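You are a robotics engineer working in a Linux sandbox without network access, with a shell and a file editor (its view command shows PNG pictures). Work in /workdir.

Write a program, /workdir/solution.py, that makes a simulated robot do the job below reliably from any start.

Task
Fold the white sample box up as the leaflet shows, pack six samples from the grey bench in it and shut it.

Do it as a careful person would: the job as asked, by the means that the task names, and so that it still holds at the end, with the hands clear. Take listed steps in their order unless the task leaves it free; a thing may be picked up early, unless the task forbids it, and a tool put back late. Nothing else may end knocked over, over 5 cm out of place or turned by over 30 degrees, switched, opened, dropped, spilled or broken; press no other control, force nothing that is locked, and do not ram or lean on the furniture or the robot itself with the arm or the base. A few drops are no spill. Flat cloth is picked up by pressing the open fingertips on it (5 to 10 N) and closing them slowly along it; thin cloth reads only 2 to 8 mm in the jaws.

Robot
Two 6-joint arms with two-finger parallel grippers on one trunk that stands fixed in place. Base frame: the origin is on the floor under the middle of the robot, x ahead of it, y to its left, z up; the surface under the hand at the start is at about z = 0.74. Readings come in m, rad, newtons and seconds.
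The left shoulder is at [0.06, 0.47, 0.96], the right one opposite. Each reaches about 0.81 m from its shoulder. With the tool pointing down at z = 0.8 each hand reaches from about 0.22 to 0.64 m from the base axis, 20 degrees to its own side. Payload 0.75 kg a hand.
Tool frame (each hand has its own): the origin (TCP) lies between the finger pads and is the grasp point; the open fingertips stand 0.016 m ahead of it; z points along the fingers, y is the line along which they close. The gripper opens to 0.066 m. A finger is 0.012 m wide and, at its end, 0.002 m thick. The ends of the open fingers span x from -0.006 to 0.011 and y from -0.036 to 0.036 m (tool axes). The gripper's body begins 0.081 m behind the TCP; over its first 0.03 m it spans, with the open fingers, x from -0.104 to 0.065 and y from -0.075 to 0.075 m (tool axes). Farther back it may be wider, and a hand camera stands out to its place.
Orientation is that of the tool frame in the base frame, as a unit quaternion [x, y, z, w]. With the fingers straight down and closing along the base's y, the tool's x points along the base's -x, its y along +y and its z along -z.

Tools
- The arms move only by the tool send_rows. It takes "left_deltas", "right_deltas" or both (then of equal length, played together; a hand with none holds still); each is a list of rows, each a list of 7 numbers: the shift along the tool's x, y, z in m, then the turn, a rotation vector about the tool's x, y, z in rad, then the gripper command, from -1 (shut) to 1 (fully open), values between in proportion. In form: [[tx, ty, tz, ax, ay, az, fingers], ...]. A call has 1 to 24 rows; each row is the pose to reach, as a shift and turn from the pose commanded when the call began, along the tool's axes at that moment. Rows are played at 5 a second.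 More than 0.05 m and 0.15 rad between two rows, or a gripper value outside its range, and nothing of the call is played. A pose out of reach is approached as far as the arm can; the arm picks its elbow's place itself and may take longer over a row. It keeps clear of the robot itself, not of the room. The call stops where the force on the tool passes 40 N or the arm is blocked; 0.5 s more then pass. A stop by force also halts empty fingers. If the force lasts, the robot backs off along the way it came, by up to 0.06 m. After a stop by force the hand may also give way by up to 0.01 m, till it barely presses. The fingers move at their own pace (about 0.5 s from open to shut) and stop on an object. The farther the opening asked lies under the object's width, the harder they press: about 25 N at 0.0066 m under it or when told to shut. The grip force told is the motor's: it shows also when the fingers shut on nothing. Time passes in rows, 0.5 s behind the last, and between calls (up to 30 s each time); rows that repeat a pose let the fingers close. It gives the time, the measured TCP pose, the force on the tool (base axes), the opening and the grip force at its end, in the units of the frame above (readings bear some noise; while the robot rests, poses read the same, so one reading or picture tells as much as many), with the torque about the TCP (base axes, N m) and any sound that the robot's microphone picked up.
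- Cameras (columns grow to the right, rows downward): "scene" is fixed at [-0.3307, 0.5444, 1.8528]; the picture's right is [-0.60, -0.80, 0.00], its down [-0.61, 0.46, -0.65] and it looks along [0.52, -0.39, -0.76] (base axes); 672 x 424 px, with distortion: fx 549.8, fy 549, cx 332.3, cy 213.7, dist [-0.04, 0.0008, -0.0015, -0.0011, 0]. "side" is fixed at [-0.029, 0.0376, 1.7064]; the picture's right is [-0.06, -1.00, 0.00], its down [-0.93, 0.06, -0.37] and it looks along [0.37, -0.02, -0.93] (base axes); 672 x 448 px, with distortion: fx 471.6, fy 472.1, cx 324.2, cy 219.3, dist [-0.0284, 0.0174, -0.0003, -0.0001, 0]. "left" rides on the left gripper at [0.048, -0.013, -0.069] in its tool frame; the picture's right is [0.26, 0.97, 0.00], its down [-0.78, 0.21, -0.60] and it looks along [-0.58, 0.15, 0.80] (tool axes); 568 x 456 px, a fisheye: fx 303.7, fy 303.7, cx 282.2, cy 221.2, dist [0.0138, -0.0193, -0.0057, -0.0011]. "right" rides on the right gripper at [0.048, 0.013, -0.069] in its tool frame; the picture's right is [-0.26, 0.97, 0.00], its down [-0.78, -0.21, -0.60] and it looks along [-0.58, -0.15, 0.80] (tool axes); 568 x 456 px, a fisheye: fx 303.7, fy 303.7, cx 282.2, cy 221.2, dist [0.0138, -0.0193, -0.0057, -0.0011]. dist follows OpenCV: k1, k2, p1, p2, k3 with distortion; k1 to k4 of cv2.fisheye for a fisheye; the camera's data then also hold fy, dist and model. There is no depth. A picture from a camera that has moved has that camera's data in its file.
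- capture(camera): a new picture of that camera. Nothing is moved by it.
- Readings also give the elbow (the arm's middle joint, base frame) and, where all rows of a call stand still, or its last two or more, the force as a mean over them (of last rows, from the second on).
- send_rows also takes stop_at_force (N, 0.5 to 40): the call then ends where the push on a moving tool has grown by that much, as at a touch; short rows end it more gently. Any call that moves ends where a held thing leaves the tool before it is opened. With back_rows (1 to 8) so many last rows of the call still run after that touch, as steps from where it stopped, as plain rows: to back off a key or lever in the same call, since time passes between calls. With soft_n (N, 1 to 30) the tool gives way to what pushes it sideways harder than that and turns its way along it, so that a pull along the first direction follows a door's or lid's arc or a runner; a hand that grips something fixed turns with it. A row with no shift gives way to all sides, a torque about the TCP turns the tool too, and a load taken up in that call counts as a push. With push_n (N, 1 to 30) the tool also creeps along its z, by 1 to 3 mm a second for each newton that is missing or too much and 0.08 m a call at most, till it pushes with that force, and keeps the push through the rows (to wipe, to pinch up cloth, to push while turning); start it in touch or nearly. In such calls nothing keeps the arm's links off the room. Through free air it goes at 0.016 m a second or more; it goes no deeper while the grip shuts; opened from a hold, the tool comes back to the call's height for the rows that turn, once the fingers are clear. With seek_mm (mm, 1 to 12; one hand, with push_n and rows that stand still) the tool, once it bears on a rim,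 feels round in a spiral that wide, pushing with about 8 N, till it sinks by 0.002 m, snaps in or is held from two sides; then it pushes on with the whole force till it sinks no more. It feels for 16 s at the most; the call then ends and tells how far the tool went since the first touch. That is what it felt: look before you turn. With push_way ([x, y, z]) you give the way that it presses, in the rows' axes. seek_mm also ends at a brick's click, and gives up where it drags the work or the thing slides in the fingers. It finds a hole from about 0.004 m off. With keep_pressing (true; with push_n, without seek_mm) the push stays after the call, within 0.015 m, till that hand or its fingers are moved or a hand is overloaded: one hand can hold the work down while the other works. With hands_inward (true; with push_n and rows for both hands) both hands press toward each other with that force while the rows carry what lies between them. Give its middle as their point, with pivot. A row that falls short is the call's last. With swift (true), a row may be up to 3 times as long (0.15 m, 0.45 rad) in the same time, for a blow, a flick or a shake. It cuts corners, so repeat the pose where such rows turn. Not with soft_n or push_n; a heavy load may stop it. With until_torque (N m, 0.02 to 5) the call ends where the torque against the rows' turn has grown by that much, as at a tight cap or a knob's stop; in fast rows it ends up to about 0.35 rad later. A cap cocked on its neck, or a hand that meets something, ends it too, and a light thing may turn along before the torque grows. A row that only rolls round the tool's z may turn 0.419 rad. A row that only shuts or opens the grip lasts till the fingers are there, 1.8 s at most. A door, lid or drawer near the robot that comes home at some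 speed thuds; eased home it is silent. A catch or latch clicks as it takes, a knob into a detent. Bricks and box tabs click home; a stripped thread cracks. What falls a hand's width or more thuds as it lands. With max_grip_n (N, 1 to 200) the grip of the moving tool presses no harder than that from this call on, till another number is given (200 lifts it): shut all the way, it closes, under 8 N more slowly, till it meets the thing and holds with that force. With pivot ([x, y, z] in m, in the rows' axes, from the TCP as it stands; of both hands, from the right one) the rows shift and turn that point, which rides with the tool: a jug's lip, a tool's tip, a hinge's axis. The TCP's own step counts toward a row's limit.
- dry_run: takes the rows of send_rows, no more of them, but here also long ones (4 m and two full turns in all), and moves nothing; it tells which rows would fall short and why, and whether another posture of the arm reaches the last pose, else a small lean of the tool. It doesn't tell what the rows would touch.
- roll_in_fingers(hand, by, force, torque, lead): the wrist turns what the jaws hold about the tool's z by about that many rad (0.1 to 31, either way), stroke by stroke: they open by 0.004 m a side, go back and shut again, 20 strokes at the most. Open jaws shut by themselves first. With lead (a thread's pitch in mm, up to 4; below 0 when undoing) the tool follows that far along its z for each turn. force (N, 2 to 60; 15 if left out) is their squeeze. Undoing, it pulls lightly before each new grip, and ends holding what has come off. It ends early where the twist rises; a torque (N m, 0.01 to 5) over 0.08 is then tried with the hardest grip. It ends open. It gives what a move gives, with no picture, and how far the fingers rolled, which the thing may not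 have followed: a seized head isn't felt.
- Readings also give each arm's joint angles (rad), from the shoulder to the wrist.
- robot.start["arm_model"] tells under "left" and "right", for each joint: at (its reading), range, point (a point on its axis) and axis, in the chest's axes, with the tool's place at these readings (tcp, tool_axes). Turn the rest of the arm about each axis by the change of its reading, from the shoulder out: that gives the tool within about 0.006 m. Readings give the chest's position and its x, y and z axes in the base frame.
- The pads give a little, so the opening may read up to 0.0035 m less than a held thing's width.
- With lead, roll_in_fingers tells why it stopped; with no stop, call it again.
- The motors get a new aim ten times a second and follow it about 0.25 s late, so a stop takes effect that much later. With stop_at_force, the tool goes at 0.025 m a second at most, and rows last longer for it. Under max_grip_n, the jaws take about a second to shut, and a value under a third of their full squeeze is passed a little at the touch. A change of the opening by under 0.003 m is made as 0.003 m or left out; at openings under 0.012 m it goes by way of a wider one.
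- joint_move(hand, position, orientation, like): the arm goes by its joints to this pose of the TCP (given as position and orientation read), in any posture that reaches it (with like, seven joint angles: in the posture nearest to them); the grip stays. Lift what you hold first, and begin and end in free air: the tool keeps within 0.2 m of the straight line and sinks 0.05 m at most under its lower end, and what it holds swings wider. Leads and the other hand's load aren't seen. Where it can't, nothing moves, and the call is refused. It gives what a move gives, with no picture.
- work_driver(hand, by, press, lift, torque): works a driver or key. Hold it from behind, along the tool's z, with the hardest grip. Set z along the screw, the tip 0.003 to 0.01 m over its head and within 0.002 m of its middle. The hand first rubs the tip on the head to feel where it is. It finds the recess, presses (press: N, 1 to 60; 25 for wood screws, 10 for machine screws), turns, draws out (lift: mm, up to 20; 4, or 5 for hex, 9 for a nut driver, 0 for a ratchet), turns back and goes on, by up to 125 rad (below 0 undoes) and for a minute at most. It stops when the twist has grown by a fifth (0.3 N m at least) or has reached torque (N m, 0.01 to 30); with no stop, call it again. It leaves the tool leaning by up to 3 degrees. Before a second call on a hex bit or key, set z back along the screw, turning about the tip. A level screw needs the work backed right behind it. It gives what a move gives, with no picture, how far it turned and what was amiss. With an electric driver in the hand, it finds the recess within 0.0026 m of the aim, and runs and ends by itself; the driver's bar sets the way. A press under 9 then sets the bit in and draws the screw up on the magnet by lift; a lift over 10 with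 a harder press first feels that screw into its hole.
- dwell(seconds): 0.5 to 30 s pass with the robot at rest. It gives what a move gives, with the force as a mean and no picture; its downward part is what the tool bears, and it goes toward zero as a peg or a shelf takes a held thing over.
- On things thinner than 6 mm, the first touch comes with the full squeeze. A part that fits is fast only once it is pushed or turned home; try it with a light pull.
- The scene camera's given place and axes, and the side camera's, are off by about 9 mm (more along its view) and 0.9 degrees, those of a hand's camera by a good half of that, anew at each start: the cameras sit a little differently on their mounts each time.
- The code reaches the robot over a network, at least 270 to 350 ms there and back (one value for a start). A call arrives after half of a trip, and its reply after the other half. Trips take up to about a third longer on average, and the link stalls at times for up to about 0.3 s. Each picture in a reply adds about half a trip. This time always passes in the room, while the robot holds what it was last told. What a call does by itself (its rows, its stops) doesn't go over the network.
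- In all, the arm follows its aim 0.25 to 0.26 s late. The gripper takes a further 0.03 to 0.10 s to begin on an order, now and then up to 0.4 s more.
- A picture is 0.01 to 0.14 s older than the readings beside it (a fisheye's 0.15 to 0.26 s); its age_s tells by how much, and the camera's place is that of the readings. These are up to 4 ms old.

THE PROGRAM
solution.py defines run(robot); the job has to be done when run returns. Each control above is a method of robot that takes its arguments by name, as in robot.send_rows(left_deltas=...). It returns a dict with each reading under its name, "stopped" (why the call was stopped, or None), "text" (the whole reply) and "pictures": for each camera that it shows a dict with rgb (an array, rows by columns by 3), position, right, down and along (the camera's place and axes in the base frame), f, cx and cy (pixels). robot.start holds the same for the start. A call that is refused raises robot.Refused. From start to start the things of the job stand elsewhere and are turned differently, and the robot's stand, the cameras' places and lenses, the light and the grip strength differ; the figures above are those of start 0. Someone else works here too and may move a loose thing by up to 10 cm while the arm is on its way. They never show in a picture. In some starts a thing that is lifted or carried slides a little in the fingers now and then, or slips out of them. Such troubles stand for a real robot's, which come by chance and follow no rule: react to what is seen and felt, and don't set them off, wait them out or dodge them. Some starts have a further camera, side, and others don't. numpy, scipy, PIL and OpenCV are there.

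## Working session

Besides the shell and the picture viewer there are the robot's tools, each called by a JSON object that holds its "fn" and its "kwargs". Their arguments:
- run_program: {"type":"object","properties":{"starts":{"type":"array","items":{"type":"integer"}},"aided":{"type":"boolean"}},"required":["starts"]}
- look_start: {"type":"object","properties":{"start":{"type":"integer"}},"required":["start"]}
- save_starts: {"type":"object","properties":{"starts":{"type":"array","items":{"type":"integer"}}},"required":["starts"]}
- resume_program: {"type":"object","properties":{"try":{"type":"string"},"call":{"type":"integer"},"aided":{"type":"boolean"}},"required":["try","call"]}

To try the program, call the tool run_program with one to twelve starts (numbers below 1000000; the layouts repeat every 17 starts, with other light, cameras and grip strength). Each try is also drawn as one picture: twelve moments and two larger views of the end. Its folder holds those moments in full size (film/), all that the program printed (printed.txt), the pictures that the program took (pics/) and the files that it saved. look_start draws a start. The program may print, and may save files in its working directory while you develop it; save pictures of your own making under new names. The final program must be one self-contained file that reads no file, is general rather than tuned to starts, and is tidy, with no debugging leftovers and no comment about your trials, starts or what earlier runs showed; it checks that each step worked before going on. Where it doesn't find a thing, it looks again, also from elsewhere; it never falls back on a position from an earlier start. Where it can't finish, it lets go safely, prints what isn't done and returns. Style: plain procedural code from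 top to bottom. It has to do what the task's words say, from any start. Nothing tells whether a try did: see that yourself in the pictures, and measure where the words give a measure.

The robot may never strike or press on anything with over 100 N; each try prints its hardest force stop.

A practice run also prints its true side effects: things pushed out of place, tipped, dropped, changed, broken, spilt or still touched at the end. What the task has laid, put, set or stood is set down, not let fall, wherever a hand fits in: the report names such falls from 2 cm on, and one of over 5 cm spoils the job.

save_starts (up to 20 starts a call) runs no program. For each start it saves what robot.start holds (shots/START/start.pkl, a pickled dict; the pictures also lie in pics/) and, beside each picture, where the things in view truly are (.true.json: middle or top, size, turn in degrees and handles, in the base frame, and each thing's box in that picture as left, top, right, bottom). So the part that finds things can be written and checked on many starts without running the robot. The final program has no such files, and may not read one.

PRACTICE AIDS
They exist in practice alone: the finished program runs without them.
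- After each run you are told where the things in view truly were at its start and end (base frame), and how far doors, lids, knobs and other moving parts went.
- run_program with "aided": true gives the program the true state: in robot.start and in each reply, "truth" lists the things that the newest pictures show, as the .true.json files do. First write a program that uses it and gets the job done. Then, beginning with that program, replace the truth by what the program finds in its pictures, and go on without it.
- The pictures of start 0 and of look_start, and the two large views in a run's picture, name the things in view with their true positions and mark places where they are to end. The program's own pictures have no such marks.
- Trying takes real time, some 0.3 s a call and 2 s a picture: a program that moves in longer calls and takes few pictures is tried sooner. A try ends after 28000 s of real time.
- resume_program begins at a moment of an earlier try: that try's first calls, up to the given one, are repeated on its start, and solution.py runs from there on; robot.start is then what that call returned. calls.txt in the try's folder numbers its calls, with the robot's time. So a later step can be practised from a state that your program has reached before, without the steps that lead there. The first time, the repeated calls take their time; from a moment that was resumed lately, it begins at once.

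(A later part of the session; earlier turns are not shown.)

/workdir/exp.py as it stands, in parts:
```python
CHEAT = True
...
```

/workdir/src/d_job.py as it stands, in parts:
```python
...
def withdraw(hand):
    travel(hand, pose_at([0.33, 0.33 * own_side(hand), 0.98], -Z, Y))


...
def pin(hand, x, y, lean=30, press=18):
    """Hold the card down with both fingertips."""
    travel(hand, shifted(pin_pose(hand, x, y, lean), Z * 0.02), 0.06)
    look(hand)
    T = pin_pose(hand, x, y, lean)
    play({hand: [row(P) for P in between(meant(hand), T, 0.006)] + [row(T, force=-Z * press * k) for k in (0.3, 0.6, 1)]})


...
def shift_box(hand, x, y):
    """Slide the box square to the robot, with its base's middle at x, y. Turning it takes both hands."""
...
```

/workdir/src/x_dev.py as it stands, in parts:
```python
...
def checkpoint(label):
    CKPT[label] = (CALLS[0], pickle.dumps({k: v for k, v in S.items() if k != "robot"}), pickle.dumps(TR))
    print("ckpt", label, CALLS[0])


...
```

```bash
cd /workdir; cat src/bb_find.py src/c_move.py
```

```text
# ---------------------------------------------------------------- finding things

CELL = 0.002
GRID = np.stack(np.meshgrid(np.arange(0.05, 0.85, CELL), np.arange(-0.55, 0.75, CELL), indexing="ij"), -1)
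SAMPLE = np.array([0.046, 0.056, 0.018])


def from_above(pic, image, height=0.0, coarse=1):
    """An image of this camera laid out on a level plane over the bench; zero where it isn't seen."""
    grid = GRID[::coarse, ::coarse]
    pixels = project(pic, eye_of(pic, S["x"])[0], np.dstack([grid, np.full(grid.shape[:2], BENCH + height)]))
    return cv2.remap(image.astype(np.float32), np.nan_to_num(pixels, nan=-9).astype(np.float32), None, cv2.INTER_LINEAR)


def search_box(pics, yaws):
    """Put the box where its shape covers most white and least grey in these pictures."""
    levels = [from_above(pic, np.interp(pic["grey"] / pic["white"], [0.15, 0.28, 0.5, 0.68], [0, -1, -1, 1]), coarse=3) for pic in pics]
    centre, best = box_pose()[:3, 3], (-np.inf,)
    for yaw in yaws:
        frames, score = panel_frames(frame(turn(Z, yaw), centre), fold_angles()), 0
        for pic, level in zip(pics, levels):
            eye, shape = given_pose(pic)[:3, 3], np.zeros((141, 141), np.float32)
            for name in NAMES:
                corners = put(frames[name], np.c_[np.array(PANELS[name][3]) * MM, np.zeros(len(PANELS[name][3]))])
                shadow = eye + (corners - eye) * ((BENCH - eye[2]) / np.minimum(corners[:, 2:] - eye[2], -0.02))
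                cv2.fillPoly(shape, [np.round((shadow - centre)[:, 1::-1] / (3 * CELL) + 70).astype(np.int32)], 1)
            ring = cv2.dilate(shape, np.ones((9, 9))) - shape
            score = score + cv2.filter2D(level, -1, shape - ring, borderType=cv2.BORDER_CONSTANT)
        score[GRID[::3, ::3, 0] > 0.63] = -np.inf
        cell = np.unravel_index(score.argmax(), score.shape)
        best = max(best, (score[cell], yaw, *GRID[::3, ::3][cell]))
    S["x"][SLOT["box"]] = [0, 0, np.radians(best[1]), best[2], best[3], 0]
    forget_box(0.015, 3)


def forget_box(shift, degrees):
    """The box may have slid and turned by about this much."""
    loosen(SLOT["box"], [0, 0, np.radians(degrees), shift, shift, 0])


def wood_in(pic):
    """How much each pixel looks like wood rather than bench, card or robot, from 0 to 1."""
    colour = cv2.GaussianBlur(pic["rgb"].astype(np.float32), (0, 0), 0.8) + 8
    warmth = np.log(colour[..., 0] / colour[..., 2])
    lit = (pic["grey"] > 0.25 * pic["white"]) & (warmth < np.percentile(warmth, 70))
    return np.clip((warmth - np.median(warmth[lit]) - 0.2) / 0.2, 0, 1) * np.clip((colour[..., 0] - 26) / 8, 0, 1)


def samples_in(pic):
    """The labelled wooden blocks in a picture, as frames on the bench with x across their short side."""
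    wood, area = wood_in(pic), np.s_[50:330, 30:400]
    top, foot = from_above(pic, wood, SAMPLE[2])[area], from_above(pic, wood)[area]
    bright = from_above(pic, pic["grey"], SAMPLE[2])[area]
    pale = np.clip((bright / (cv2.medianBlur(bright.astype(np.uint8), 61) + 10.0) - 0.9) / 0.5, 0, 1).astype(np.float32) * (1 - top)
    offsets = np.moveaxis(np.mgrid[-23:24, -23:24], 0, -1) * CELL
    best, yaws = np.zeros(top.shape), np.zeros(top.shape)
    for yaw in range(0, 360, 5):
        across, along = np.moveaxis(offsets @ turn(Z, yaw)[:2, :2], -1, 0)
        outside = np.maximum(abs(across) - SAMPLE[0] / 2, abs(along) - SAMPLE[1] / 2)
        body, label, ring = (np.float32(mask / mask.sum()) for mask in (
            (outside < 0) & (along < 0.008), (abs(across) < 0.018) & (abs(along - 0.0165) < 0.006), (outside > 0) & (outside < 0.008)))
        score = cv2.filter2D(top, -1, body - 0.3 * label) - 1.3 * cv2.filter2D(np.minimum(top, foot), -1, ring)
        score *= np.sqrt(np.clip(cv2.filter2D(pale, -1, label - ring) / 0.6, 0, 1))
        yaws[score > best], best = yaw, np.maximum(best, score)
    best[(GRID[area][..., 0] > 0.64) & (GRID[area][..., 1] > -0.12)] = 0
    found = []
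    while best.max() > 0.72:
        cell = np.unravel_index(best.argmax(), best.shape)
        found.append(frame(turn(Z, yaws[cell]), [*GRID[area][cell], BENCH]))
        best[np.linalg.norm(GRID[area] - GRID[area][cell], axis=2) < 0.052] = 0
    return found


# ---------------------------------------------------------------- moving

def joint_lags(hand, q):
    """How far each joint sags under the arm's weight, and how far its friction holds it back, in rad."""
    frames = chain(hand, q)
    points = np.array([frames[1][:3, 3], frames[2][:3, 3], frames[4][:3, 3], put(frames[6], [-0.015, 0, -0.1])])
    weights = np.array([4.0, 6.1, 6.9, 6.1])
    load = np.zeros(6)
    for j, first in ((1, 0), (2, 1), (3, 3), (4, 3)):
        load[j] = np.cross(weights[first:] @ (points[first:] - frames[j][:3, 3]), -Z) @ frames[j][:3, :3] @ AXES[j] * SIGN[hand][j]
    return load * [0, 0.0026, 0.0025, 0.012, 0.012, 0], [0.0035, 0.003, 0.004, 0.002, 0.002, 0.005] + abs(load) * [0, 0.0013, 0.0013, 0, 0, 0]


def note(reply):
    S["reply"] = reply
    for hand in HANDS:
        q = np.delete(reply[hand + "_joint angles"], 2)
        S["q"][hand] = joints_for(hand, frame(chain(hand, q)[-1][:3, :3], reply[hand + "_position"] + S["tcp_fix"][hand] @ chain(hand, q)[-1][:3, :3].T), q)
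    return reply


def begin(robot):
    start = robot.start
    S.update(robot=robot, q={}, aim={}, goal={}, drag={}, strain={}, mount={}, tcp_fix={}, opening={})
    begin_estimate()
    for hand in HANDS:
        model = start["arm_model"][hand]
        q = np.delete(model["at"], 2)
        T = chain(hand, q)[-1]
        S["mount"][hand] = inv(T) @ given_pose(start["pictures"][hand])
        S["tcp_fix"][hand] = (T[:3, 3] - model["tcp"] - start["chest position"]) @ T[:3, :3]
        S["q"][hand], S["goal"][hand], S["opening"][hand] = q, q, JAW
        S["drag"][hand] = S["strain"][hand] = np.zeros(6)
    S["reply"] = start


def solve(hand, T, like):
    """The joint readings at which the tool truly is at T."""
    q = joints_for(hand, T, like)
    for _ in range(3):
        q = joints_for(hand, T @ inv(true_tool(hand, q)) @ chain(hand, q)[-1], q)
    return q


def where(hand):
    return true_tool(hand, S["q"][hand])


def meant(hand):
    return true_tool(hand, S["goal"][hand])


def told(hand, q):
    """The pose to command for joint angles q."""
    return chain(hand, q)[-1] @ frame(p=-S["tcp_fix"][hand])


def swing(hand, T):
    """Go to T by the joints, through free air."""
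    q = solve(hand, T, S["goal"][hand])
    aim = told(hand, q)
    note(S["robot"].joint_move(hand=hand, position=aim[:3, 3].tolist(), like=np.insert(q, 2, 0).tolist(),
                               orientation=Rotation.from_matrix(aim[:3, :3]).as_quat().tolist()))
    S["aim"][hand], S["goal"][hand], S["drag"][hand], S["strain"][hand] = aim, q, np.zeros(6), np.zeros(6)


def between(A, B, step=0.025, degrees=6):
    count = int(max(np.linalg.norm(B[:3, 3] - A[:3, 3]) / step, np.degrees(np.linalg.norm(rotvec(A[:3, :3].T @ B[:3, :3]))) / degrees)) + 1
    return [blend(A, B, (k + 1) / count) for k in range(count)]


def row(T, opening=None, force=None, at=None):
    """One row: the tool's true pose, the jaws' opening, and a force that the hand is to exert at a point."""
    return T, opening, np.zeros(6) if force is None else np.r_[np.cross(put(T, TIP) if at is None else at, force), force]


def command(hand, T, opening, wrench):
    """The pose and grip to command for a row. It leads the joints' sag and friction, and the force asked for."""
    q = solve(hand, T, S["goal"][hand])
    strain = GIVE * SIGN[hand] * [wrench @ twists(F)[:, :3] @ axis for F, axis in zip(chain(hand, q), AXES)]
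    S["drag"][hand] = np.clip(S["drag"][hand] + (q + strain - S["goal"][hand] - S["strain"][hand]) / 0.002, -1, 1)
    S["goal"][hand], S["strain"][hand] = q, strain
    S["opening"][hand] = S["opening"][hand] if opening is None else opening
    sag, friction = joint_lags(hand, q)
    return told(hand, q + strain - sag + 0.9 * friction * S["drag"][hand]), np.clip(2 * S["opening"][hand] / JAW - 1, -1, 1)


def play(paths, **options):
    """Play rows, {hand: [row, ...]}. False if the robot stopped short."""
    steps, last = [], dict(S["aim"])
    for k in range(max(len(path) for path in paths.values())):
        aims = {hand: command(hand, *path[min(k, len(path) - 1)]) for hand, path in paths.items()}
        parts = max(len(between(last[hand], aim, 0.048, 8.4)) for hand, (aim, _) in aims.items())
        steps += [{hand: (blend(last[hand], aim, (i + 1) / parts), grip) for hand, (aim, grip) in aims.items()} for i in range(parts)]
        last = {hand: aim for hand, (aim, _) in aims.items()}
    for first in range(0, len(steps), 24):
        rows = {}
        for hand in paths:
            deltas = [(inv(S["aim"][hand]) @ step[hand][0], step[hand][1]) for step in steps[first:first + 24]]
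            rows[hand + "_deltas"] = [[*D[:3, 3].tolist(), *rotvec(D[:3, :3]).tolist(), float(grip)] for D, grip in deltas]
            S["aim"][hand] = steps[first:first + 24][-1][hand][0]
        reply = note(S["robot"].send_rows(**rows, **options))
        if reply["stopped"] or any("out of reach" in key for key in reply):
            for hand in paths:
                S["aim"][hand], S["goal"][hand], S["strain"][hand] = told(hand, S["q"][hand]), S["q"][hand], np.zeros(6)
            return False
    return True


def move(hand, T, opening=None, step=0.025, **options):
    return play({hand: [row(pose, opening) for pose in between(meant(hand), T, step)]}, **options)


def settle(hand, T, within=0.0008, tries=3):
    """Bring the fingertips to T against the joints' friction."""
    for _ in range(tries):
        if np.linalg.norm(put(where(hand), TIP) - put(T, TIP)) < within:
            break
        q = solve(hand, T, S["goal"][hand])
        miss = q - S["q"][hand]
        sag, friction = joint_lags(hand, q)
        lead = joints_for(hand, S["aim"][hand] @ frame(p=S["tcp_fix"][hand]), q) - S["q"][hand] + sag
        way = np.sign(miss) * (abs(miss) > 0.0008)
        lead = np.where(way == 0, lead, way * np.maximum(lead * way, 0.8 * friction))
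        aim = told(hand, q - sag + lead)
        delta = inv(S["aim"][hand]) @ aim
        row = np.r_[delta[:3, 3], rotvec(delta[:3, :3]), np.clip(2 * S["opening"][hand] / JAW - 1, -1, 1)].tolist()
        S["aim"][hand], S["goal"][hand], S["drag"][hand] = aim, q, np.clip(lead / friction, -1, 1)
        note(S["robot"].send_rows(**{hand + "_deltas": [row, row]}))


def picture(name):
    return prepare(name, S["robot"].capture(camera=name)["pictures"][name])


def pose_at(point, along, closing):
    """The tool pose with the middle of its fingertips at a point, its fingers and its jaws in these directions."""
    z = unit(along)
    y = unit(np.asarray(closing, float) - z * np.dot(closing, z))
    R = np.array([np.cross(y, z), y, z]).T
    return frame(R, point - R @ TIP)


def view_pose(hand, target, distance, along, closing):
    """The tool pose whose camera has the target a little above the middle of its picture."""
    R = pose_at(target, along, closing)[:3, :3]
    return frame(R, target - R @ (S["mount"][hand][:3, 3] + distance * unit(S["mount"][hand][:3, :3] @ [0, -0.25, 1])))


def finger_at(point, along, closing, opening):
    """The tool pose with the inner edge of one fingertip at a point; the other finger lies toward `closing`."""
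    T = pose_at(point, along, closing)
    return shifted(T, T[:3, 1] * opening / 2)


def flipped(T, stalk):
    """The same grip, turned so that the side with the long camera stalk faces that way."""
    if T[:3, 0] @ stalk <= 0:
        return T
    return pose_at(put(T, TIP), T[:3, 2], -T[:3, 1])


def travel(hand, T, opening=None, height=0.09):
    """Up, across by the joints with the fingertips at least this high, and down to T."""
    start = meant(hand)
    up, over = (shifted(P, Z * max(0, BENCH + height - put(P, TIP)[2])) for P in (start, T))
    a, b = solve(hand, up, S["goal"][hand]), solve(hand, over, None)
    across = [true_tool(hand, q) for q in np.linspace(a, b, 13)]
    count = max(len(between(P, Q, 0.04 / 12, 7.5 / 12)) for P, Q in zip(across, across[1:]))
    across = [true_tool(hand, q) for q in np.linspace(a, b, count + 1)[1:]]
    across = [shifted(P, Z * max(0, BENCH + height - put(P, TIP)[2])) for P in across]
    rows = [row(P) for P in between(start, up, 0.02)] + [row(P, opening) for P in across + between(over, T, 0.02)]
    if not play({hand: rows}):
        raise Stuck(f"the {hand} hand was stopped on its way")
```

```bash
cd /workdir; cat src/d_job.py
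```

```text
# ---------------------------------------------------------------- looking

def look(camera):
    """Take a picture and bring the estimate into line with it."""
    pic = picture(camera)
    result = fit(pic, box_edges, card_step, (12, 8, 5, 3, 3), best_guess(pic))
    if result["good"].sum() > 30:
        accept(result)
    return pic


def on_box(x, y, z=0):
    return put(box_pose(), np.array([x, y, z]) * MM)


def box_way(x, y, z=0):
    return box_pose()[:3, :3] @ unit([x, y, z])


def own_side(hand):
    return np.sign(SHOULDER[hand][1])


def withdraw(hand):
    travel(hand, pose_at([0.33, 0.33 * own_side(hand), 0.98], -Z, Y))


def survey():
    """Find the blank, and learn from it where the hands and cameras truly are."""
    pics = [prepare(name, pic) for name, pic in S["robot"].start["pictures"].items()]
    for pic in pics:
        if pic["camera"] in HANDS:
            accept(fit(pic, finger_edges, finger_step, (20, 12, 6, 3, 3), noise=1))
    S["x"][SLOT["box"]] = [0, 0, 0, 0.4, 0.2, 0]
    search_box(pics, range(-60, 61, 4))
    for hand in HANDS:
        swing(hand, where(hand))
    withdraw("right")
    for target, along, closing in (((0, 0), (0, 0, -1), Y), ((0, 30), (0, -0.3, -1), X), ((-20, 20), (0.4, 0, -1), X + Y), ((0, 0), (0, -0.2, -1), Y - X)):
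        travel("left", view_pose("left", on_box(*target), 0.21, along, closing))
        look("left")
    withdraw("left")
    for along, closing in (((0.3, 0.6, -1), Y - X), ((0.2, 0.7, -1), Y), ((0.3, 0.4, -1), 0.3 * Y - X)):
        travel("right", view_pose("right", on_box(0, -110), 0.25, along, closing))
        look("right")


# ---------------------------------------------------------------- samples

BODY = np.array([(x, y, z) for z, xs, ys in ((-76, (-22, 22), (-75, 75)), (-69, (65,), (-25, 25)), (-85, (-104,), (-22, 22)))
                 for x in xs for y in ys]) * MM


def room_gap(T):
    """How far the hand's body keeps from the robot's platform and from the leaflet."""
    x, y, z = put(T, BODY).T
    return min(np.maximum(x - 0.18, z - 0.83).min(), np.maximum(0.585 + 0.55 * (z - BENCH) - x, -0.12 - y).min())


def reach_slack(hand, T):
    q = solve(hand, T, None)
    return slack(q) - 20 * np.linalg.norm(true_tool(hand, q)[:3, 3] - T[:3, 3])


def find_samples():
    """All six samples, from as many views as it takes."""
    found = []
    for x, y in ((0.44, -0.12), (0.53, -0.33), (0.54, -0.06), (0.36, -0.08), (0.4, -0.33), (0.62, -0.2), (0.44, 0.02), (0.3, -0.2)):
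        target = np.array([x, y, BENCH])
        outward = unit((target - SHOULDER["right"]) * [1, 1, 0])
        travel("right", view_pose("right", target, 0.3, -Z + 0.1 * outward, np.cross(Z, outward)), JAW)
        for T in samples_in(picture("right")):
            found = [F for F in found if np.linalg.norm(F[:3, 3] - T[:3, 3]) > 0.035] + [T]
        if len(found) == 6:
            return found
    raise Stuck(f"I see {len(found)} samples, not six")


def sample_grip(sample, others):
    """The handiest grip on a sample, as a pose in its frame; None if it is out of reach."""
    best, grip = 0, None
    for yaw in (0, 90, 180, 270):
        for lean in range(-30, 31, 10):
            for roll in (-8, 0, 8):
                R = turn(Z, yaw) @ turn(X, lean) @ turn(Y, roll)
                G = pose_at(Z * 0.008, -R[:, 2], R[:, 0])
                T = sample @ G
                fingers = put(T, [TIP + Y * 0.037, TIP - Y * 0.037])
                free = min([(abs(put(inv(O), fingers))[:, :2] - SAMPLE[:2] / 2).max(1).min() for O in others], default=1)
                score = 100 - abs(lean) / 2 - 2 * abs(roll) - 20 * (yaw % 180 > 0) - 5000 * max(0, 0.01 - free) - 40 * (T[0, 0] > 0)
                if score > best and room_gap(T) > 0.015 and reach_slack("right", T) > 0.08:
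                    best, grip = score, G
    return grip


def see_sample(sample):
    """The sample nearest to where this one was, in a new picture; None if there is none about."""
    seen = [T for T in samples_in(picture("right")) if np.linalg.norm(T[:3, 3] - sample[:3, 3]) < 0.03]
    if seen:
        return seen[0] if seen[0][:3, 0] @ sample[:3, 0] > 0 else seen[0] @ frame(turn(Z, 180))


def holding():
    return 0.038 < S["reply"]["right_width"] < 0.06 and S["reply"]["right_grasp_force"] > 5


def pick(sample, others):
    """Take a sample with the right hand. Gives the grip, or None if that failed."""
    grip = sample_grip(sample, others)
    if grip is None:
        towards = unit((SHOULDER["right"] - sample[:3, 3]) * [1, 1, 0])
        T = pose_at(sample[:3, 3] + Z * (SAMPLE[2] + 0.004), -towards - Z, np.cross(-towards, -Z))
        travel("right", shifted(T, Z * 0.015), 0.016)
        slide({"right": T}, frame(p=towards * 0.08), 7)
        return None
    travel("right", shifted(sample @ grip, Z * 0.06), JAW, 0.07)
    sample = see_sample(sample)
    if sample is None:
        return None
    T = sample @ grip
    rows = [row(P) for P in between(meant("right"), shifted(T, Z * 0.025), 0.015) + between(shifted(T, Z * 0.025), T, 0.008)]
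    play({"right": rows + [row(T)] + [row(T, 0)] * 4})
    if holding():
        return grip
    play({"right": [row(meant("right"), JAW)] * 2})


def set_down(T, height):
    """Carry the held sample to a tool pose and let go. False if it was lost on the way."""
    travel("right", shifted(T, Z * 0.012), height=height)
    held, width = holding(), S["reply"]["right_width"]
    if held:
        play({"right": [row(shifted(T, Z * 0.005)), row(T), row(T, force=-3 * Z), row(T, force=-3 * Z)] + [row(T, min(JAW, width + 0.01))] * 3})
    return held


def clear_bench():
    """Put the samples aside, so that the box can come to where both hands reach it."""
    samples = find_samples()
    spots = [frame(turn(Z, 0), [x, y, BENCH]) for y in (-0.375, -0.295) for x in (0.59, 0.51, 0.43, 0.35)]
    for _ in range(20):
        samples.sort(key=lambda T: np.linalg.norm(T[:3, 3] - [0.4, -0.35, BENCH]))
        todo = [T for T in samples if T[1, 3] > -0.28]
        if not todo:
            return
        sample, others = todo[0], [T for T in samples if T is not todo[0]]
        grip = pick(sample, others)
        if grip is not None:
            places = [spot @ frame(turn(Z, yaw)) for spot in spots for yaw in (0, 180, 90, 270)
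                      if all(np.linalg.norm(spot[:3, 3] - T[:3, 3]) > 0.072 for T in others)]
            place = next(P for P in places if reach_slack("right", P @ grip) > 0.1 and (P @ grip)[0, 0] < 0.5)
            if set_down(place @ grip, 0.045):
                samples = others + [place]
                continue
        samples = find_samples()
    raise Stuck("the samples could not be put aside")


# ---------------------------------------------------------------- holding and sliding the box

def slide(poses, motion, press):
    """Press fingertips on something, {hand: pose}, and carry them through a motion along the bench."""
    count = max(len(between(T, motion @ T, 0.012, 2.5)) for T in poses.values())
    paths = {}
    for hand, A in poses.items():
        B = motion @ A
        way = unit(B[:3, 3] - A[:3, 3])
        rows = [row(blend(meant(hand), A, t)) for t in (0.3, 0.55, 0.75, 0.9, 1)] + [row(A, force=-Z * press * k) for k in (0.5, 1, 1)]
        rows += [row(blend(A, B, t), force=(0.4 * way - Z) * press) for t in np.linspace(0, 1, count + 1)[1:]]
        paths[hand] = rows + [row(B, force=-Z * press)] * 2 + [row(shifted(B, Z * up)) for up in (0, 0.01, 0.025)]
    play(paths)


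def pin_pose(hand, x, y, lean):
    side = own_side(hand)
    return pose_at(on_box(x, y, 3 + 5 * np.sin(np.radians(lean))), turn(box_way(-side, 0), lean) @ -Z, box_way(side, 0))


def pin(hand, x, y, lean=30, press=18):
    """Hold the card down with both fingertips."""
    travel(hand, shifted(pin_pose(hand, x, y, lean), Z * 0.02), 0.06)
    look(hand)
    T = pin_pose(hand, x, y, lean)
    play({hand: [row(P) for P in between(meant(hand), T, 0.006)] + [row(T, force=-Z * press * k) for k in (0.3, 0.6, 1)]})


def unpin(hand):
    T = meant(hand)
    play({hand: [row(T, force=-Z * 8), row(T)] + [row(shifted(T, Z * up)) for up in (0.008, 0.02)]})


def shift_box(hand, x, y):
    """Slide the box square to the robot, with its base's middle at x, y. Turning it takes both hands."""
    for _ in range(6):
        travel(hand, shifted(pin_pose(hand, 0, 0, 20), Z * 0.04), JAW)
        look(hand)
        centre, askew = on_box(0, 0), abs(S["x"][SLOT["box"]][2]) > np.radians(2.5)
        if not askew and np.linalg.norm(centre[:2] - [x, y]) < 0.008:
            return
        if askew and centre[1] < 0.115:
            poses = {"left": pin_pose("left", 0, 190, 15), "right": pin_pose("right", 0, -10, 30)}
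            for each, T in poses.items():
                travel(each, shifted(T, Z * 0.03), JAW)
            goal = frame(p=[x, y, BENCH])
        else:
            poses = {hand: pin_pose(hand, 0, 0, 20)}
            goal = frame(box_pose()[:3, :3], [min(x, centre[0]) if askew else x, y, BENCH])
        slide(poses, goal @ inv(box_pose()), 10)
        S["x"][SLOT["box"]] = [0, 0, rotvec(goal[:3, :3])[2], *goal[:2, 3], 0]
        forget_box(0.008, 3)
        for each in set(poses) - {hand}:
            withdraw(each)
    raise Stuck("the box would not slide")


# ---------------------------------------------------------------- flaps that lie flat

# name: the crease's point to work at, the way out to the free edge, the flap's depth
FLAPS = {"left side": ((-96.5, 40), (-1, 0), 45), "right side": ((96.5, 40), (1, 0), 45), "inner wall": ((0, -130), (0, -1), 45.5),
         "left lid wing": ((-92.5, 230), (-1, 0), 36.2), "right lid wing": ((92.5, 230), (1, 0), 36.2), "lid flap": ((0, 279.5), (0, 1), 36.1)}


def ray(out, degrees):
    """The direction that many degrees up and over from `out`."""
    return out * np.cos(np.radians(degrees)) + Z * np.sin(np.radians(degrees))


def set_fold(name, degrees, spread):
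    S["x"][fold_slot(name)] = np.radians(degrees)
    loosen(fold_slot(name), np.radians(spread))


def pinch_up(hand, name, top, squeeze, lean):
    """One fingertip holds the card down behind the crease, the other pinches the edge up. True if it held."""
    point, way, depth = FLAPS[name]

    def pinch(angle, gap=0.0, press=0.0, share=0.0, up=0.0, lift=0.0, opening=None):
        out, origin = box_way(*way), on_box(*point, 1.5 + lift + 5 * np.sin(np.radians(lean)))
        edge = origin + (ray(out, angle) * (depth + gap) + ray(out, angle - 90) * 1.5) * MM
        inner = origin + (out * (depth - 59) + Z * (up + 1.5 + 2 * np.sin(np.radians(0.7 * angle)))) * MM
        crease_way = np.cross(out, Z)
        away = crease_way * np.sign(crease_way @ (origin - SHOULDER[hand]))
        down = np.cross(unit(edge - inner), crease_way)
        along = down * np.cos(np.radians(lean)) + away * np.sin(np.radians(lean))
        T = flipped(pose_at((edge + inner) / 2, along, edge - inner), away)
        return row(T, np.linalg.norm(edge - inner) if opening is None else opening, -(Z + 0.13 * out) * press, inner + share * (edge - inner))

    travel(hand, *pinch(0, 4, lift=30)[:2], height=0.06)
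    look(hand)
    hover = pinch(0, 4, up=2, lift=5)[0]
    move(hand, hover, step=0.01)
    settle(hand, hover)
    play({hand: [pinch(0, 4, up=2, lift=2), pinch(0, 4, up=2)] + [pinch(0, gap, 5, 1, up) for gap, up in ((4, 2), (4, 2), (2, 1), (0, 1), (-1, 1))]})
    play({hand: [pinch(0, 0, press, 0.3, opening=S["opening"][hand]) for press in (18, 27)] + [pinch(0, 0, 27, 0.3, opening=0)] * 2}, max_grip_n=squeeze)
    width, held = S["reply"][hand + "_width"], True
    for first, last in ((0, 25), (25, top)):
        held = held and play({hand: [pinch(angle, 0, 27, opening=0) for angle in np.linspace(first, last, 11)[1:]]})
        held = held and S["reply"][hand + "_grasp_force"] > 4 and S["reply"][hand + "_width"] > width - 0.012
        tell(f"pinch {last}", hand)
    if held:
        play({hand: [pinch(angle, 0, 20, opening=0) for angle in np.linspace(top, top / 2, 5)[1:]]
              + [pinch(top / 2, 6, press) for press in (8, 3, 0)] + [pinch(top / 2, 6, lift=5)]})
    T = meant(hand)
    move(hand, shifted(T, -T[:3, 2] * 0.03), step=0.012, max_grip_n=200)
    set_fold(name, *((0.6 * (top - 13), 5) if held else (fold_angles()[name], 4)))
    forget_box(0.004, 1)
    return held


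def lift_edge(hand, name, top=46):
    """Start the fold of a flap that lies flat."""
    for squeeze, lean in ((14, 12), (15, 0), (12, 12), (16, 12), (13, 0)) * 3:
        if pinch_up(hand, name, top, squeeze, lean):
            return
    raise Stuck(f"the {name} would not come up")


def press_over(hand, name, stalk, top):
    """Push a started flap over with the inner face of one finger."""
    point, way, depth = FLAPS[name]
    opening = 0.025

    def push(angle, force=0.0, gap=0.0):
        out, origin = box_way(*way), on_box(*point, 1.5)
        reach = np.interp(angle, [70, 100], [min(12, depth * np.sin(np.radians(first)) - 5), 11])
        tip = origin + (ray(out, angle) * depth + ray(out, angle - 90) * 1.5 - ray(out, max(angle, 85)) * reach + out * gap) * MM
        return row(flipped(finger_at(tip, -Z, -out, opening), stalk), opening, ray(out, max(angle, 45) + 90) * force, tip)

    first = fold_angles()[name]
    travel(hand, shifted(push(first, gap=6)[0], Z * 0.04), opening)
    look(hand)
    first = fold_angles()[name]
    rows = [row(P) for P in between(meant(hand), push(first, gap=6)[0], 0.01)] + [push(first, gap=6), push(first, gap=2)]
    play({hand: rows + [push(angle, min(6, 3 + (angle - first) / 4)) for angle in np.arange(first, 90, 6)]})
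    tell("upright", hand)
    play({hand: [push(angle, 5) for angle in np.linspace(90, top, 14)] + [push(top, 5)]})
    tell(f"over {top}", hand)
    picture(hand)
    rest = 0.6 * (top - 13)
    play({hand: [push(angle, 5 * (angle - rest) / (top - rest)) for angle in np.linspace(top, rest - 10, 10)]})
    set_fold(name, rest, 8)
    forget_box(0.001, 0.5)
    move(hand, shifted(meant(hand), Z * 0.04), step=0.015)
    tell("rest", hand)


# ---------------------------------------------------------------- ears and the double front wall

def on_panel(name, point, **changes):
    """A point of the flat blank (mm) on this panel, and the panel's axes, with some folds at other angles."""
    T = panel_frames(box_pose(), dict(fold_angles(), **{key.replace("_", " "): angle for key, angle in changes.items()}))[name]
    return put(T, np.array(point) * MM), T[:3, :3]


def sweep_ear(hand, name, top=155):
    """Swing an ear in with the shut fingertips."""
    across, along = (1 if "right" in name else -1), (1 if "back" in name else -1)
    fingers = turn(box_way(-own_side(hand), 0), 20) @ -Z

    def push(angle, force=0.0):
        rim, axes = on_panel(name, (across * 139, along * 112, 0), **{name: angle})
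        R = flipped(pose_at(rim, fingers, box_way(1, 0)), fingers)[:3, :3]
        stand_off = abs(axes[:, 2] @ R[:, :2]) @ [0.0095, 0.0075]
        return row(frame(R, rim - axes[:, 2] * stand_off + fingers * 0.013 - R @ TIP), 0, axes[:, 2] * force)

    travel(hand, shifted(push(-40)[0], Z * 0.035), 0)
    look(hand)
    first = min(0, fold_angles()[name]) - 25
    play({hand: [row(P) for P in between(meant(hand), push(first)[0], 0.012)] + [push(angle, 1.5) for angle in np.arange(first, top + 1, 10)] + [push(top, 1.5)]})
    tell(f"{name} {top}", hand)
    play({hand: [push(angle) for angle in np.linspace(top, 85, 5)] + [row(shifted(push(75)[0], Z * up)) for up in (0.01, 0.025)]})
    set_fold(name, 0.6 * (top - 13), 8)
    tell("rest", hand)


def roll_front(hand):
    """Raise the front wall and roll the inner wall over the ears with the leading finger, till the jaws pinch both."""
    out = box_way(0, -1)
    outside = on_box(0, -83.5) @ out

    def push(front, roll, force=0.0, gap=0.0, down=0.0, pinch=0.0):
        angle = front + roll
        edge, axes = on_panel("inner wall", (0, -175.5, 0), front_wall=front, wall_top=roll / 2, inner_wall=roll / 2)
        lean = np.interp(angle, [60, 135, 180, 210, 250], [45, 35, 22, 10, 0])
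        slope = max(angle, 114 - lean)
        reach = min(0.012, (edge[2] - BENCH - 0.003) / max(0.1, np.sin(np.radians(min(slope, 90)))))
        tip = edge - ray(out, slope) * reach + out * gap - Z * down - axes[:, 2] * np.interp(angle, [180, 240], [0.001, 0])
        opening = np.clip((outside - tip @ out) / np.cos(np.radians(lean)) + np.interp(angle, [150, 180], [0.004, 0]) - pinch, 0, JAW)
        T = flipped(finger_at(tip, ray(out, 270 - lean), out, opening), X)
        return row(T, opening, ray(out, np.clip(angle, 60, 180) + 90) * force, tip)

    angles = fold_angles()
    front, roll = angles["front wall"], angles["wall top"] + angles["inner wall"]
    travel(hand, shifted(push(front, roll, gap=0.008)[0], Z * 0.03), 0)
    look(hand)
    angles = fold_angles()
    front, roll = angles["front wall"], angles["wall top"] + angles["inner wall"]
    rows = [row(P) for P in between(meant(hand), push(front, roll, gap=0.008)[0], 0.008)] + [push(front, roll, gap=gap) for gap in (0.008, 0.004, 0)]
    play({hand: rows + [push(front + k * 2.5, roll + k * 2.5, 3) for k in range(1, 6)]})
    tell("scooped", hand)
    play({hand: [push(angle, roll + 14, 3) for angle in np.linspace(front + 15, 90, 16)]})
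    tell("front up", hand)
    picture(hand)
    for first, last in ((roll + 14, 60), (60, 90), (90, 120), (120, 150), (150, 180)):
        play({hand: [push(90, angle, 5) for angle in np.linspace(first, last, 6)[1:]]})
        tell(f"roll {last}", hand)
        picture(hand)
    play({hand: [push(90, 180, 5, pinch=0.01)] * 3})
    tell("pinch", hand)
    play({hand: [push(90, 180, force, pinch=0.01) for force in (10, 15, 20, 20)]})
    tell("down", hand)
    play({hand: [push(90, 180, 5, pinch=0.01), push(90, 180, 0, pinch=0.01)] + [row(push(90, 180)[0], 0.025)] * 3})
    tell("open", hand)
    move(hand, shifted(meant(hand), Z * 0.06), step=0.015)
    for name in ("front wall", "wall top", "inner wall", "left side", "right side", "left front ear", "right front ear"):
        set_fold(name, 90, 2)
    look(hand)
    tell("rest", hand)
```

```bash
cd /workdir; cat src/x_dev.py exp.py build.sh res.py off.py lg.py mont.py
```

```text
import pickle
np.set_printoptions(precision=1, suppress=True, linewidth=200)
LOG = []
RESUME = None
FROM = None
TR = {}


def truth(reply=None):
    for t in (reply or S["reply"]).get("truth", []):
        if t["name"].startswith("white sample box"):
            TR[t["name"][17:] or "base"] = dict(t, clock=S["reply"]["clock"])
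    return TR


def true_angles():
    return {n: t["now"] for n, t in truth().items() if "now" in t}


def tell(label, hand=None, names=()):
    if OFFLINE:
        return OFFLINE(label)
    t = truth()
    if "base" not in t:
        return print(f"{S['reply']['clock']:.0f}s {label}")
    b = t["base"]
    s = f"{S['reply']['clock']:.0f}s {label}: box {b['centre'][0]*1000:.0f},{b['centre'][1]*1000:.0f},{b['yaw']:.0f}" + (f" t{b['tilt']}" if b["tilt"] else "") + " " + " ".join(
        "".join(w[0] for w in n.split()) + ("" if v["clock"] == S["reply"]["clock"] else "?") + f"={v['now']:.0f}" for n, v in t.items() if "now" in v and (abs(v["now"]) > 0.6 or n in names))
    fmt = lambda v, d=1: ",".join(f"{x:.{d}f}" for x in v)
    for h in ([hand] if isinstance(hand, str) else hand or []):
        B = inv(box_pose())
        s += f" |{h[0]} {fmt(put(B @ where(h), TIP) * 1000, 0)} lag {fmt((put(B @ where(h), TIP) - put(B @ meant(h), TIP)) * 1000)} w{S['reply'][h + '_width'] * 1000:.1f} g{S['reply'][h + '_grasp_force']:.0f} F{fmt(np.array(S['reply'][h + '_force']) @ B[:3, :3].T, 0)}"
    print(s)


_note = note
def note(reply):
    _note(reply)
    for line in reply["text"].split("\n"):
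        if line and not line.startswith(("left_", "right_", "chest", "clock", "left joints", "right joints", "stops so far")):
            print("   ##", line[:200])
    LOG.append(dict(r={k: v for k, v in reply.items() if k != "pictures"}, q=dict(S["q"]), aim=dict(S["aim"]), goal=dict(S["goal"])))
    return reply


_picture = picture
def picture(name):
    reply = S["robot"].capture(camera=name)
    truth(reply)
    if CHEAT:
        for n, a in true_angles().items():
            if n in FOLDS:
                i = fold_slot(n)
                if any(t["name"] == "white sample box " + n for t in reply["truth"]):
                    S["x"][i] = np.radians(a); S["P"][i] = 0; S["P"][:, i] = 0; S["P"][i, i] = 1e-4
    pic = prepare(name, reply["pictures"][name])
    LOG.append(dict(pic={k: v for k, v in pic.items() if k != "grey"}, x=S["x"].copy(), P=S["P"].copy(), truth=reply.get("truth"), mount=S["mount"], clock=S["reply"]["clock"]))
    return pic


def dump():
    pickle.dump(LOG, open("log.pkl", "wb"))


def cheat(*names):
    for n, a in true_angles().items():
        if n in FOLDS and (n in names or not names) and TR[n]["clock"] == S["reply"]["clock"]:
            S["x"][fold_slot(n)] = np.radians(a)


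_look = look
def look(camera):
    pic = _look(camera)
    t = truth().get("base")
    if t and not OFFLINE:
        e = S["x"][SLOT["box"]]
        f = fold_angles()
        bad = " ".join("".join(w[0] for w in n.split()) + f"{f[n]:.0f}/{v:.0f}" for n, v in true_angles().items() if n in f and abs(f[n] - v) > 3)
        d = (e[3:5] - t["centre"][:2]) * 1000
        if bad or abs(d).max() > 2.5 or VERBOSE:
            print(f"   look {camera} err {d[0]:.0f},{d[1]:.0f},{np.degrees(e[2]) - t['yaw']:.1f} {bad}")
    return pic


OFFLINE = VERBOSE = CHEAT = False


class Counting:
    def __init__(self, robot):
        self.robot, self.start, self.Refused = robot, robot.start, robot.Refused

    def __getattr__(self, name):
        def call(**kw):
            CALLS[0] += 1
            return getattr(self.robot, name)(**kw)
        return call


CALLS = [0]
CKPT = {}


def checkpoint(label):
    CKPT[label] = (CALLS[0], pickle.dumps({k: v for k, v in S.items() if k != "robot"}), pickle.dumps(TR))
    print("ckpt", label, CALLS[0])


def restore(robot):
    import base64, zlib
    CALLS[0], state, tr = pickle.loads(zlib.decompress(base64.b64decode(RESUME)))
    S.update(pickle.loads(state), robot=robot)
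    TR.update(pickle.loads(tr))


def run(robot):
    robot = Counting(robot)
    try:
        if RESUME:
            restore(robot)
        experiment(robot)
    finally:
        checkpoint('end')
        dump()
        pickle.dump(CKPT, open("ckpt.pkl", "wb"))


CENTRES = np.array([(.417,.175),(.374,.135),(.465,.236),(.448,.249),(.448,.206),(.485,.177),(.41,.166),(.389,.145),(.353,.279),(.435,.215),(.404,.239),(.48,.226),(.533,.207),(.498,.181),(.397,.266),(.396,.194),(.404,.22)])


def layout(robot):
    return int(np.linalg.norm(CENTRES - truth(robot.start)["base"]["centre"][:2], axis=1).argmin())


def two_tips(a, b, xdir):
    y = unit(b - a)
    return pose_at((a + b) / 2, np.cross(xdir, y), y), np.linalg.norm(b - a)


CHEAT = True


def experiment(robot):
    if FROM == "end":
        cheat(); picture("scene")
        shift_box("right", 0.41, 0.03)
        withdraw("left")
        lift_edge("right", "inner wall")
        withdraw("right")
        pin("left", 0, 40, 40, 25)
        checkpoint("pinned")
    sweep_ear("right", "left front ear")
    sweep_ear("right", "right front ear")
    checkpoint("ears")
    roll_front("right")
    picture("scene")


def offline(robot):
    S["x"][SLOT["box"]] = [0, 0, 0, 0.41, 0.05, 0]
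    withdraw("left"); withdraw("right")
    set_fold("left side", 76, 1); set_fold("right side", 76, 1)
    S["fakehold"] = True
    pinch_up("right", "inner wall", 46, 14, 12)
    set_fold("wall top", 6, 1); set_fold("inner wall", 6, 1)
    withdraw("right")
    pin("left", 0, 40, 40, 25); tell("pin")
    sweep_ear("right", "left front ear")
    sweep_ear("right", "right front ear")
    roll_front("right")
#!/bin/bash
cd /workdir; cat src/[a-w]*_*.py src/x_dev.py ${1:-exp.py} > solution.py; python3 -m py_compile solution.py
# python3 res.py RUN START LABEL : build solution.py that resumes from that checkpoint
import sys,glob,pickle,base64,zlib,subprocess
subprocess.run(['./build.sh']+sys.argv[4:])
d=glob.glob(f'runs/{int(sys.argv[1]):03d}_start{sys.argv[2]}')[0]
c=pickle.load(open(d+'/ckpt.pkl','rb'))[sys.argv[3]]
st=pickle.loads(c[1]); st['reply']={k:v for k,v in st['reply'].items() if k!='pictures'}
c=(c[0],pickle.dumps(st),c[2])
open('solution.py','a').write(f'\n\nRESUME = "{base64.b64encode(zlib.compress(pickle.dumps(c))).decode()}"\nFROM = "{sys.argv[3]}"\n')
print('try',d[5:],'call',c[0])
# offline kinematic check: python3 off.py  (runs offline(robot) of exp.py against a perfectly tracking fake robot)
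import glob,pickle,sys
from scipy.spatial import cKDTree
exec(''.join(open(f).read() for f in sorted(glob.glob('src/[a-x]*_*.py')))+open(sys.argv[1] if len(sys.argv)>1 else 'exp.py').read())
def boxpts(x,y,z,d=10):
    g=[np.linspace(a,b,max(2,int((b-a)/d)+1)) for a,b in (x,y,z)]
    return np.stack(np.meshgrid(*g),-1).reshape(-1,3)
BODYP=np.r_[boxpts((-22,22),(-75,75),(-103,-76)),boxpts((-104,-60),(-22,22),(-125,-85)),boxpts((-60,30),(-30,30),(-200,-103),15),boxpts((38,65),(-22,22),(-80,-59))]*MM
def fingers(w):
    P=[]
    for z in np.linspace(8,-76,15):
        d=16-z; hx=min(28,5+d*0.34); t=min(28,1.5+d*0.45)
        P+=[(3.5*(d<30)+sx*hx,s*(w*500+y),z) for s in(-1,1) for sx in(-1,0,1) for y in (d*0.087,t)]
    return np.array(P)*MM
W={}
class Fake:
    Refused=Exception
    def __init__(s):
        s.start=pickle.load(open('shots/7/start.pkl','rb')); s.n=0; s.t=0
    def reply(s):
        r={'stopped':None,'text':'','clock':s.t}
        for h in HANDS:
            q=S['goal'][h]; r[h+'_joint angles']=np.insert(q,2,0); r[h+'_position']=told(h,q)[:3,3]; r[h+'_width']=max(S['opening'][h],0.045 if S.get('fakehold') else 0); r[h+'_grasp_force']=20
        return r
    def send_rows(s,**k):
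        for h in HANDS:
            rows=k.get(h+'_deltas')
            if rows:
                s.t+=len(rows)*.2+.9; prev=np.eye(4)
                for r in rows:
                    T=frame(spin(r[3:6]),r[:3]); d=inv(prev)@T; prev=T
                    if np.linalg.norm(d[:3,3])>.05 or np.linalg.norm(rotvec(d[:3,:3]))>.15: print('!!! STEP',h,np.linalg.norm(d[:3,3]),np.linalg.norm(rotvec(d[:3,:3])))
        return s.reply()
    def joint_move(s,**k): return s.reply()
    def dwell(s,**k): return s.reply()
def low(k,v,extra=''):
    if v<W.get(k,(9,))[0]: W[k]=(v,extra)
def cloud(h,T,w): return put(T,np.r_[BODYP,fingers(w)])
_play=play
def play(paths,**o):
    for h,path in paths.items():
        oh=HANDS[h=='left']; tree=cKDTree(cloud(oh,meant(oh),S['opening'][oh])); w=S['opening'][h]; q=S['goal'][h]
        fr=panel_frames(box_pose(),fold_angles())
        bp=cKDTree(np.concatenate([put(fr[n],RIM_PLACE[RIM_PANEL==i]) for i,n in enumerate(NAMES)]))
        for T,op,_ in path:
            w=w if op is None else op; q=solve(h,T,q); j=np.minimum(q-LOW,HIGH-q)
            low('slack',j.min(),f'{h[0]}{j.argmin()+1}'); low('pitch',abs(q[4]),h[0]); low('miss',-np.linalg.norm(true_tool(h,q)[:3,3]-T[:3,3]),h[0])
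            B=put(T,BODYP); low('bench',B[:,2].min()-BENCH,h[0]); low('room',room_gap(T),h[0]); low('hands',tree.query(cloud(h,T,w))[0].min()); low('box',bp.query(B)[0].min(),h[0])
    return _play(paths,**o)
def OFFLINE(label):
    if W: print(f"{S['robot'].t:4.0f} {label:12s}",' '.join(f"{k} {v*(1 if k in('slack','pitch') else 1000):.{2 if k in('slack','pitch') else 0}f}{e}" for k,(v,e) in W.items()))
    W.clear()
picture=look=lambda c:None
settle=lambda *a,**k:None
r=Fake(); begin(r)
for h in HANDS: S['aim'][h]=told(h,S['q'][h])
offline(r)
import glob,pickle,json,sys,time
exec(''.join(open(f).read() for f in sorted(glob.glob('/workdir/src/[a-w]*_*.py'))))
from mont import montage
np.set_printoptions(precision=2,suppress=True,linewidth=180)
def load(run,start): return pickle.load(open(f'/workdir/runs/{int(run):03d}_start{start}/log.pkl','rb'))
def pics(log,cam=None): return [e for e in log if 'pic' in e and cam in (None,e['pic']['camera'])]
def use(e):
    S.update(x=e['x'].copy(),P=e['P'].copy(),mount=e['mount'])
    p=dict(e['pic']); p['grey']=cv2.GaussianBlur(p['rgb'].min(2).astype(np.float32),(0,0),0.7); return p
def things(e,name): return [t for t in e['truth'] or [] if t['name']==name]
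import sys,cv2,numpy as np,glob,os
def montage(files,cols=3,scale=1.0,out='tmp/a.png',gamma=1.0,labels=None):
    ims=[]
    for i,f in enumerate(files):
        im=cv2.imread(f) if isinstance(f,str) else f
        if gamma!=1: im=(255*(im/255.)**gamma).astype(np.uint8)
        im=cv2.resize(im,None,fx=scale,fy=scale,interpolation=cv2.INTER_AREA if scale<1 else cv2.INTER_CUBIC)
        lab=labels[i] if labels else (os.path.basename(f)[:-4] if isinstance(f,str) else '')
        cv2.putText(im,lab,(3,14),0,0.5,(0,255,255),1)
        ims.append(im)
    H=max(i.shape[0] for i in ims);W=max(i.shape[1] for i in ims)
    ims=[cv2.copyMakeBorder(i,0,H-i.shape[0],0,W-i.shape[1],cv2.BORDER_CONSTANT) for i in ims]
    while len(ims)%cols: ims.append(ims[0]*0)
    cv2.imwrite(out,np.vstack([np.hstack(ims[r:r+cols]) for r in range(0,len(ims),cols)]))
if __name__=='__main__':
    run=glob.glob(f'runs/{int(sys.argv[1]):03d}_*')[0]
    cols=int(sys.argv[2]);scale=float(sys.argv[3]);gamma=float(sys.argv[4])
    files=[]
    for p in sys.argv[5:]:
        files+=sorted(glob.glob(f'{run}/pics/{p}*.png')) or sorted(glob.glob(f'{run}/{p}*.png'))
    montage(files,cols,scale,gamma=gamma)
```

```bash
cd /workdir; python3 - <<'E'
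import re
s=open('exp.py').read()
s=s.replace('''        shift_box("right", 0.41, 0.03)
        withdraw("left")
''','''        withdraw("right")
        shift_box("left", 0.41, 0.03)
        withdraw("left")
        checkpoint("moved")
''')
s=s.replace('''        withdraw("right")
        pin("left", 0, 40, 40, 25)''','''        checkpoint("lifted")
        withdraw("right")
        pin("left", 0, 40, 40, 25)''')
open('exp.py','w').write(s)
s=open('src/x_dev.py').read()
s=s.replace('''{np.degrees(e[2]) - t['yaw']:.1f} {bad}")
''','''{np.degrees(e[2]) - t['yaw']:.1f} {bad}")
        if abs(d).max() > 12 and ABORT:
            raise RuntimeError("look error")
''').replace("OFFLINE = VERBOSE = CHEAT = False","OFFLINE = VERBOSE = CHEAT = False\nABORT = True")
open('src/x_dev.py','w').write(s)
s=open('src/d_job.py').read()
s=s.replace('''S["reply"][hand + "_width"] > width - 0.012''','''S["reply"][hand + "_width"] > max(0.03, width - 0.012)''')
open('src/d_job.py','w').write(s)
E
python3 res.py 24 7 end
```

```text
try 024_start7 call 135
```

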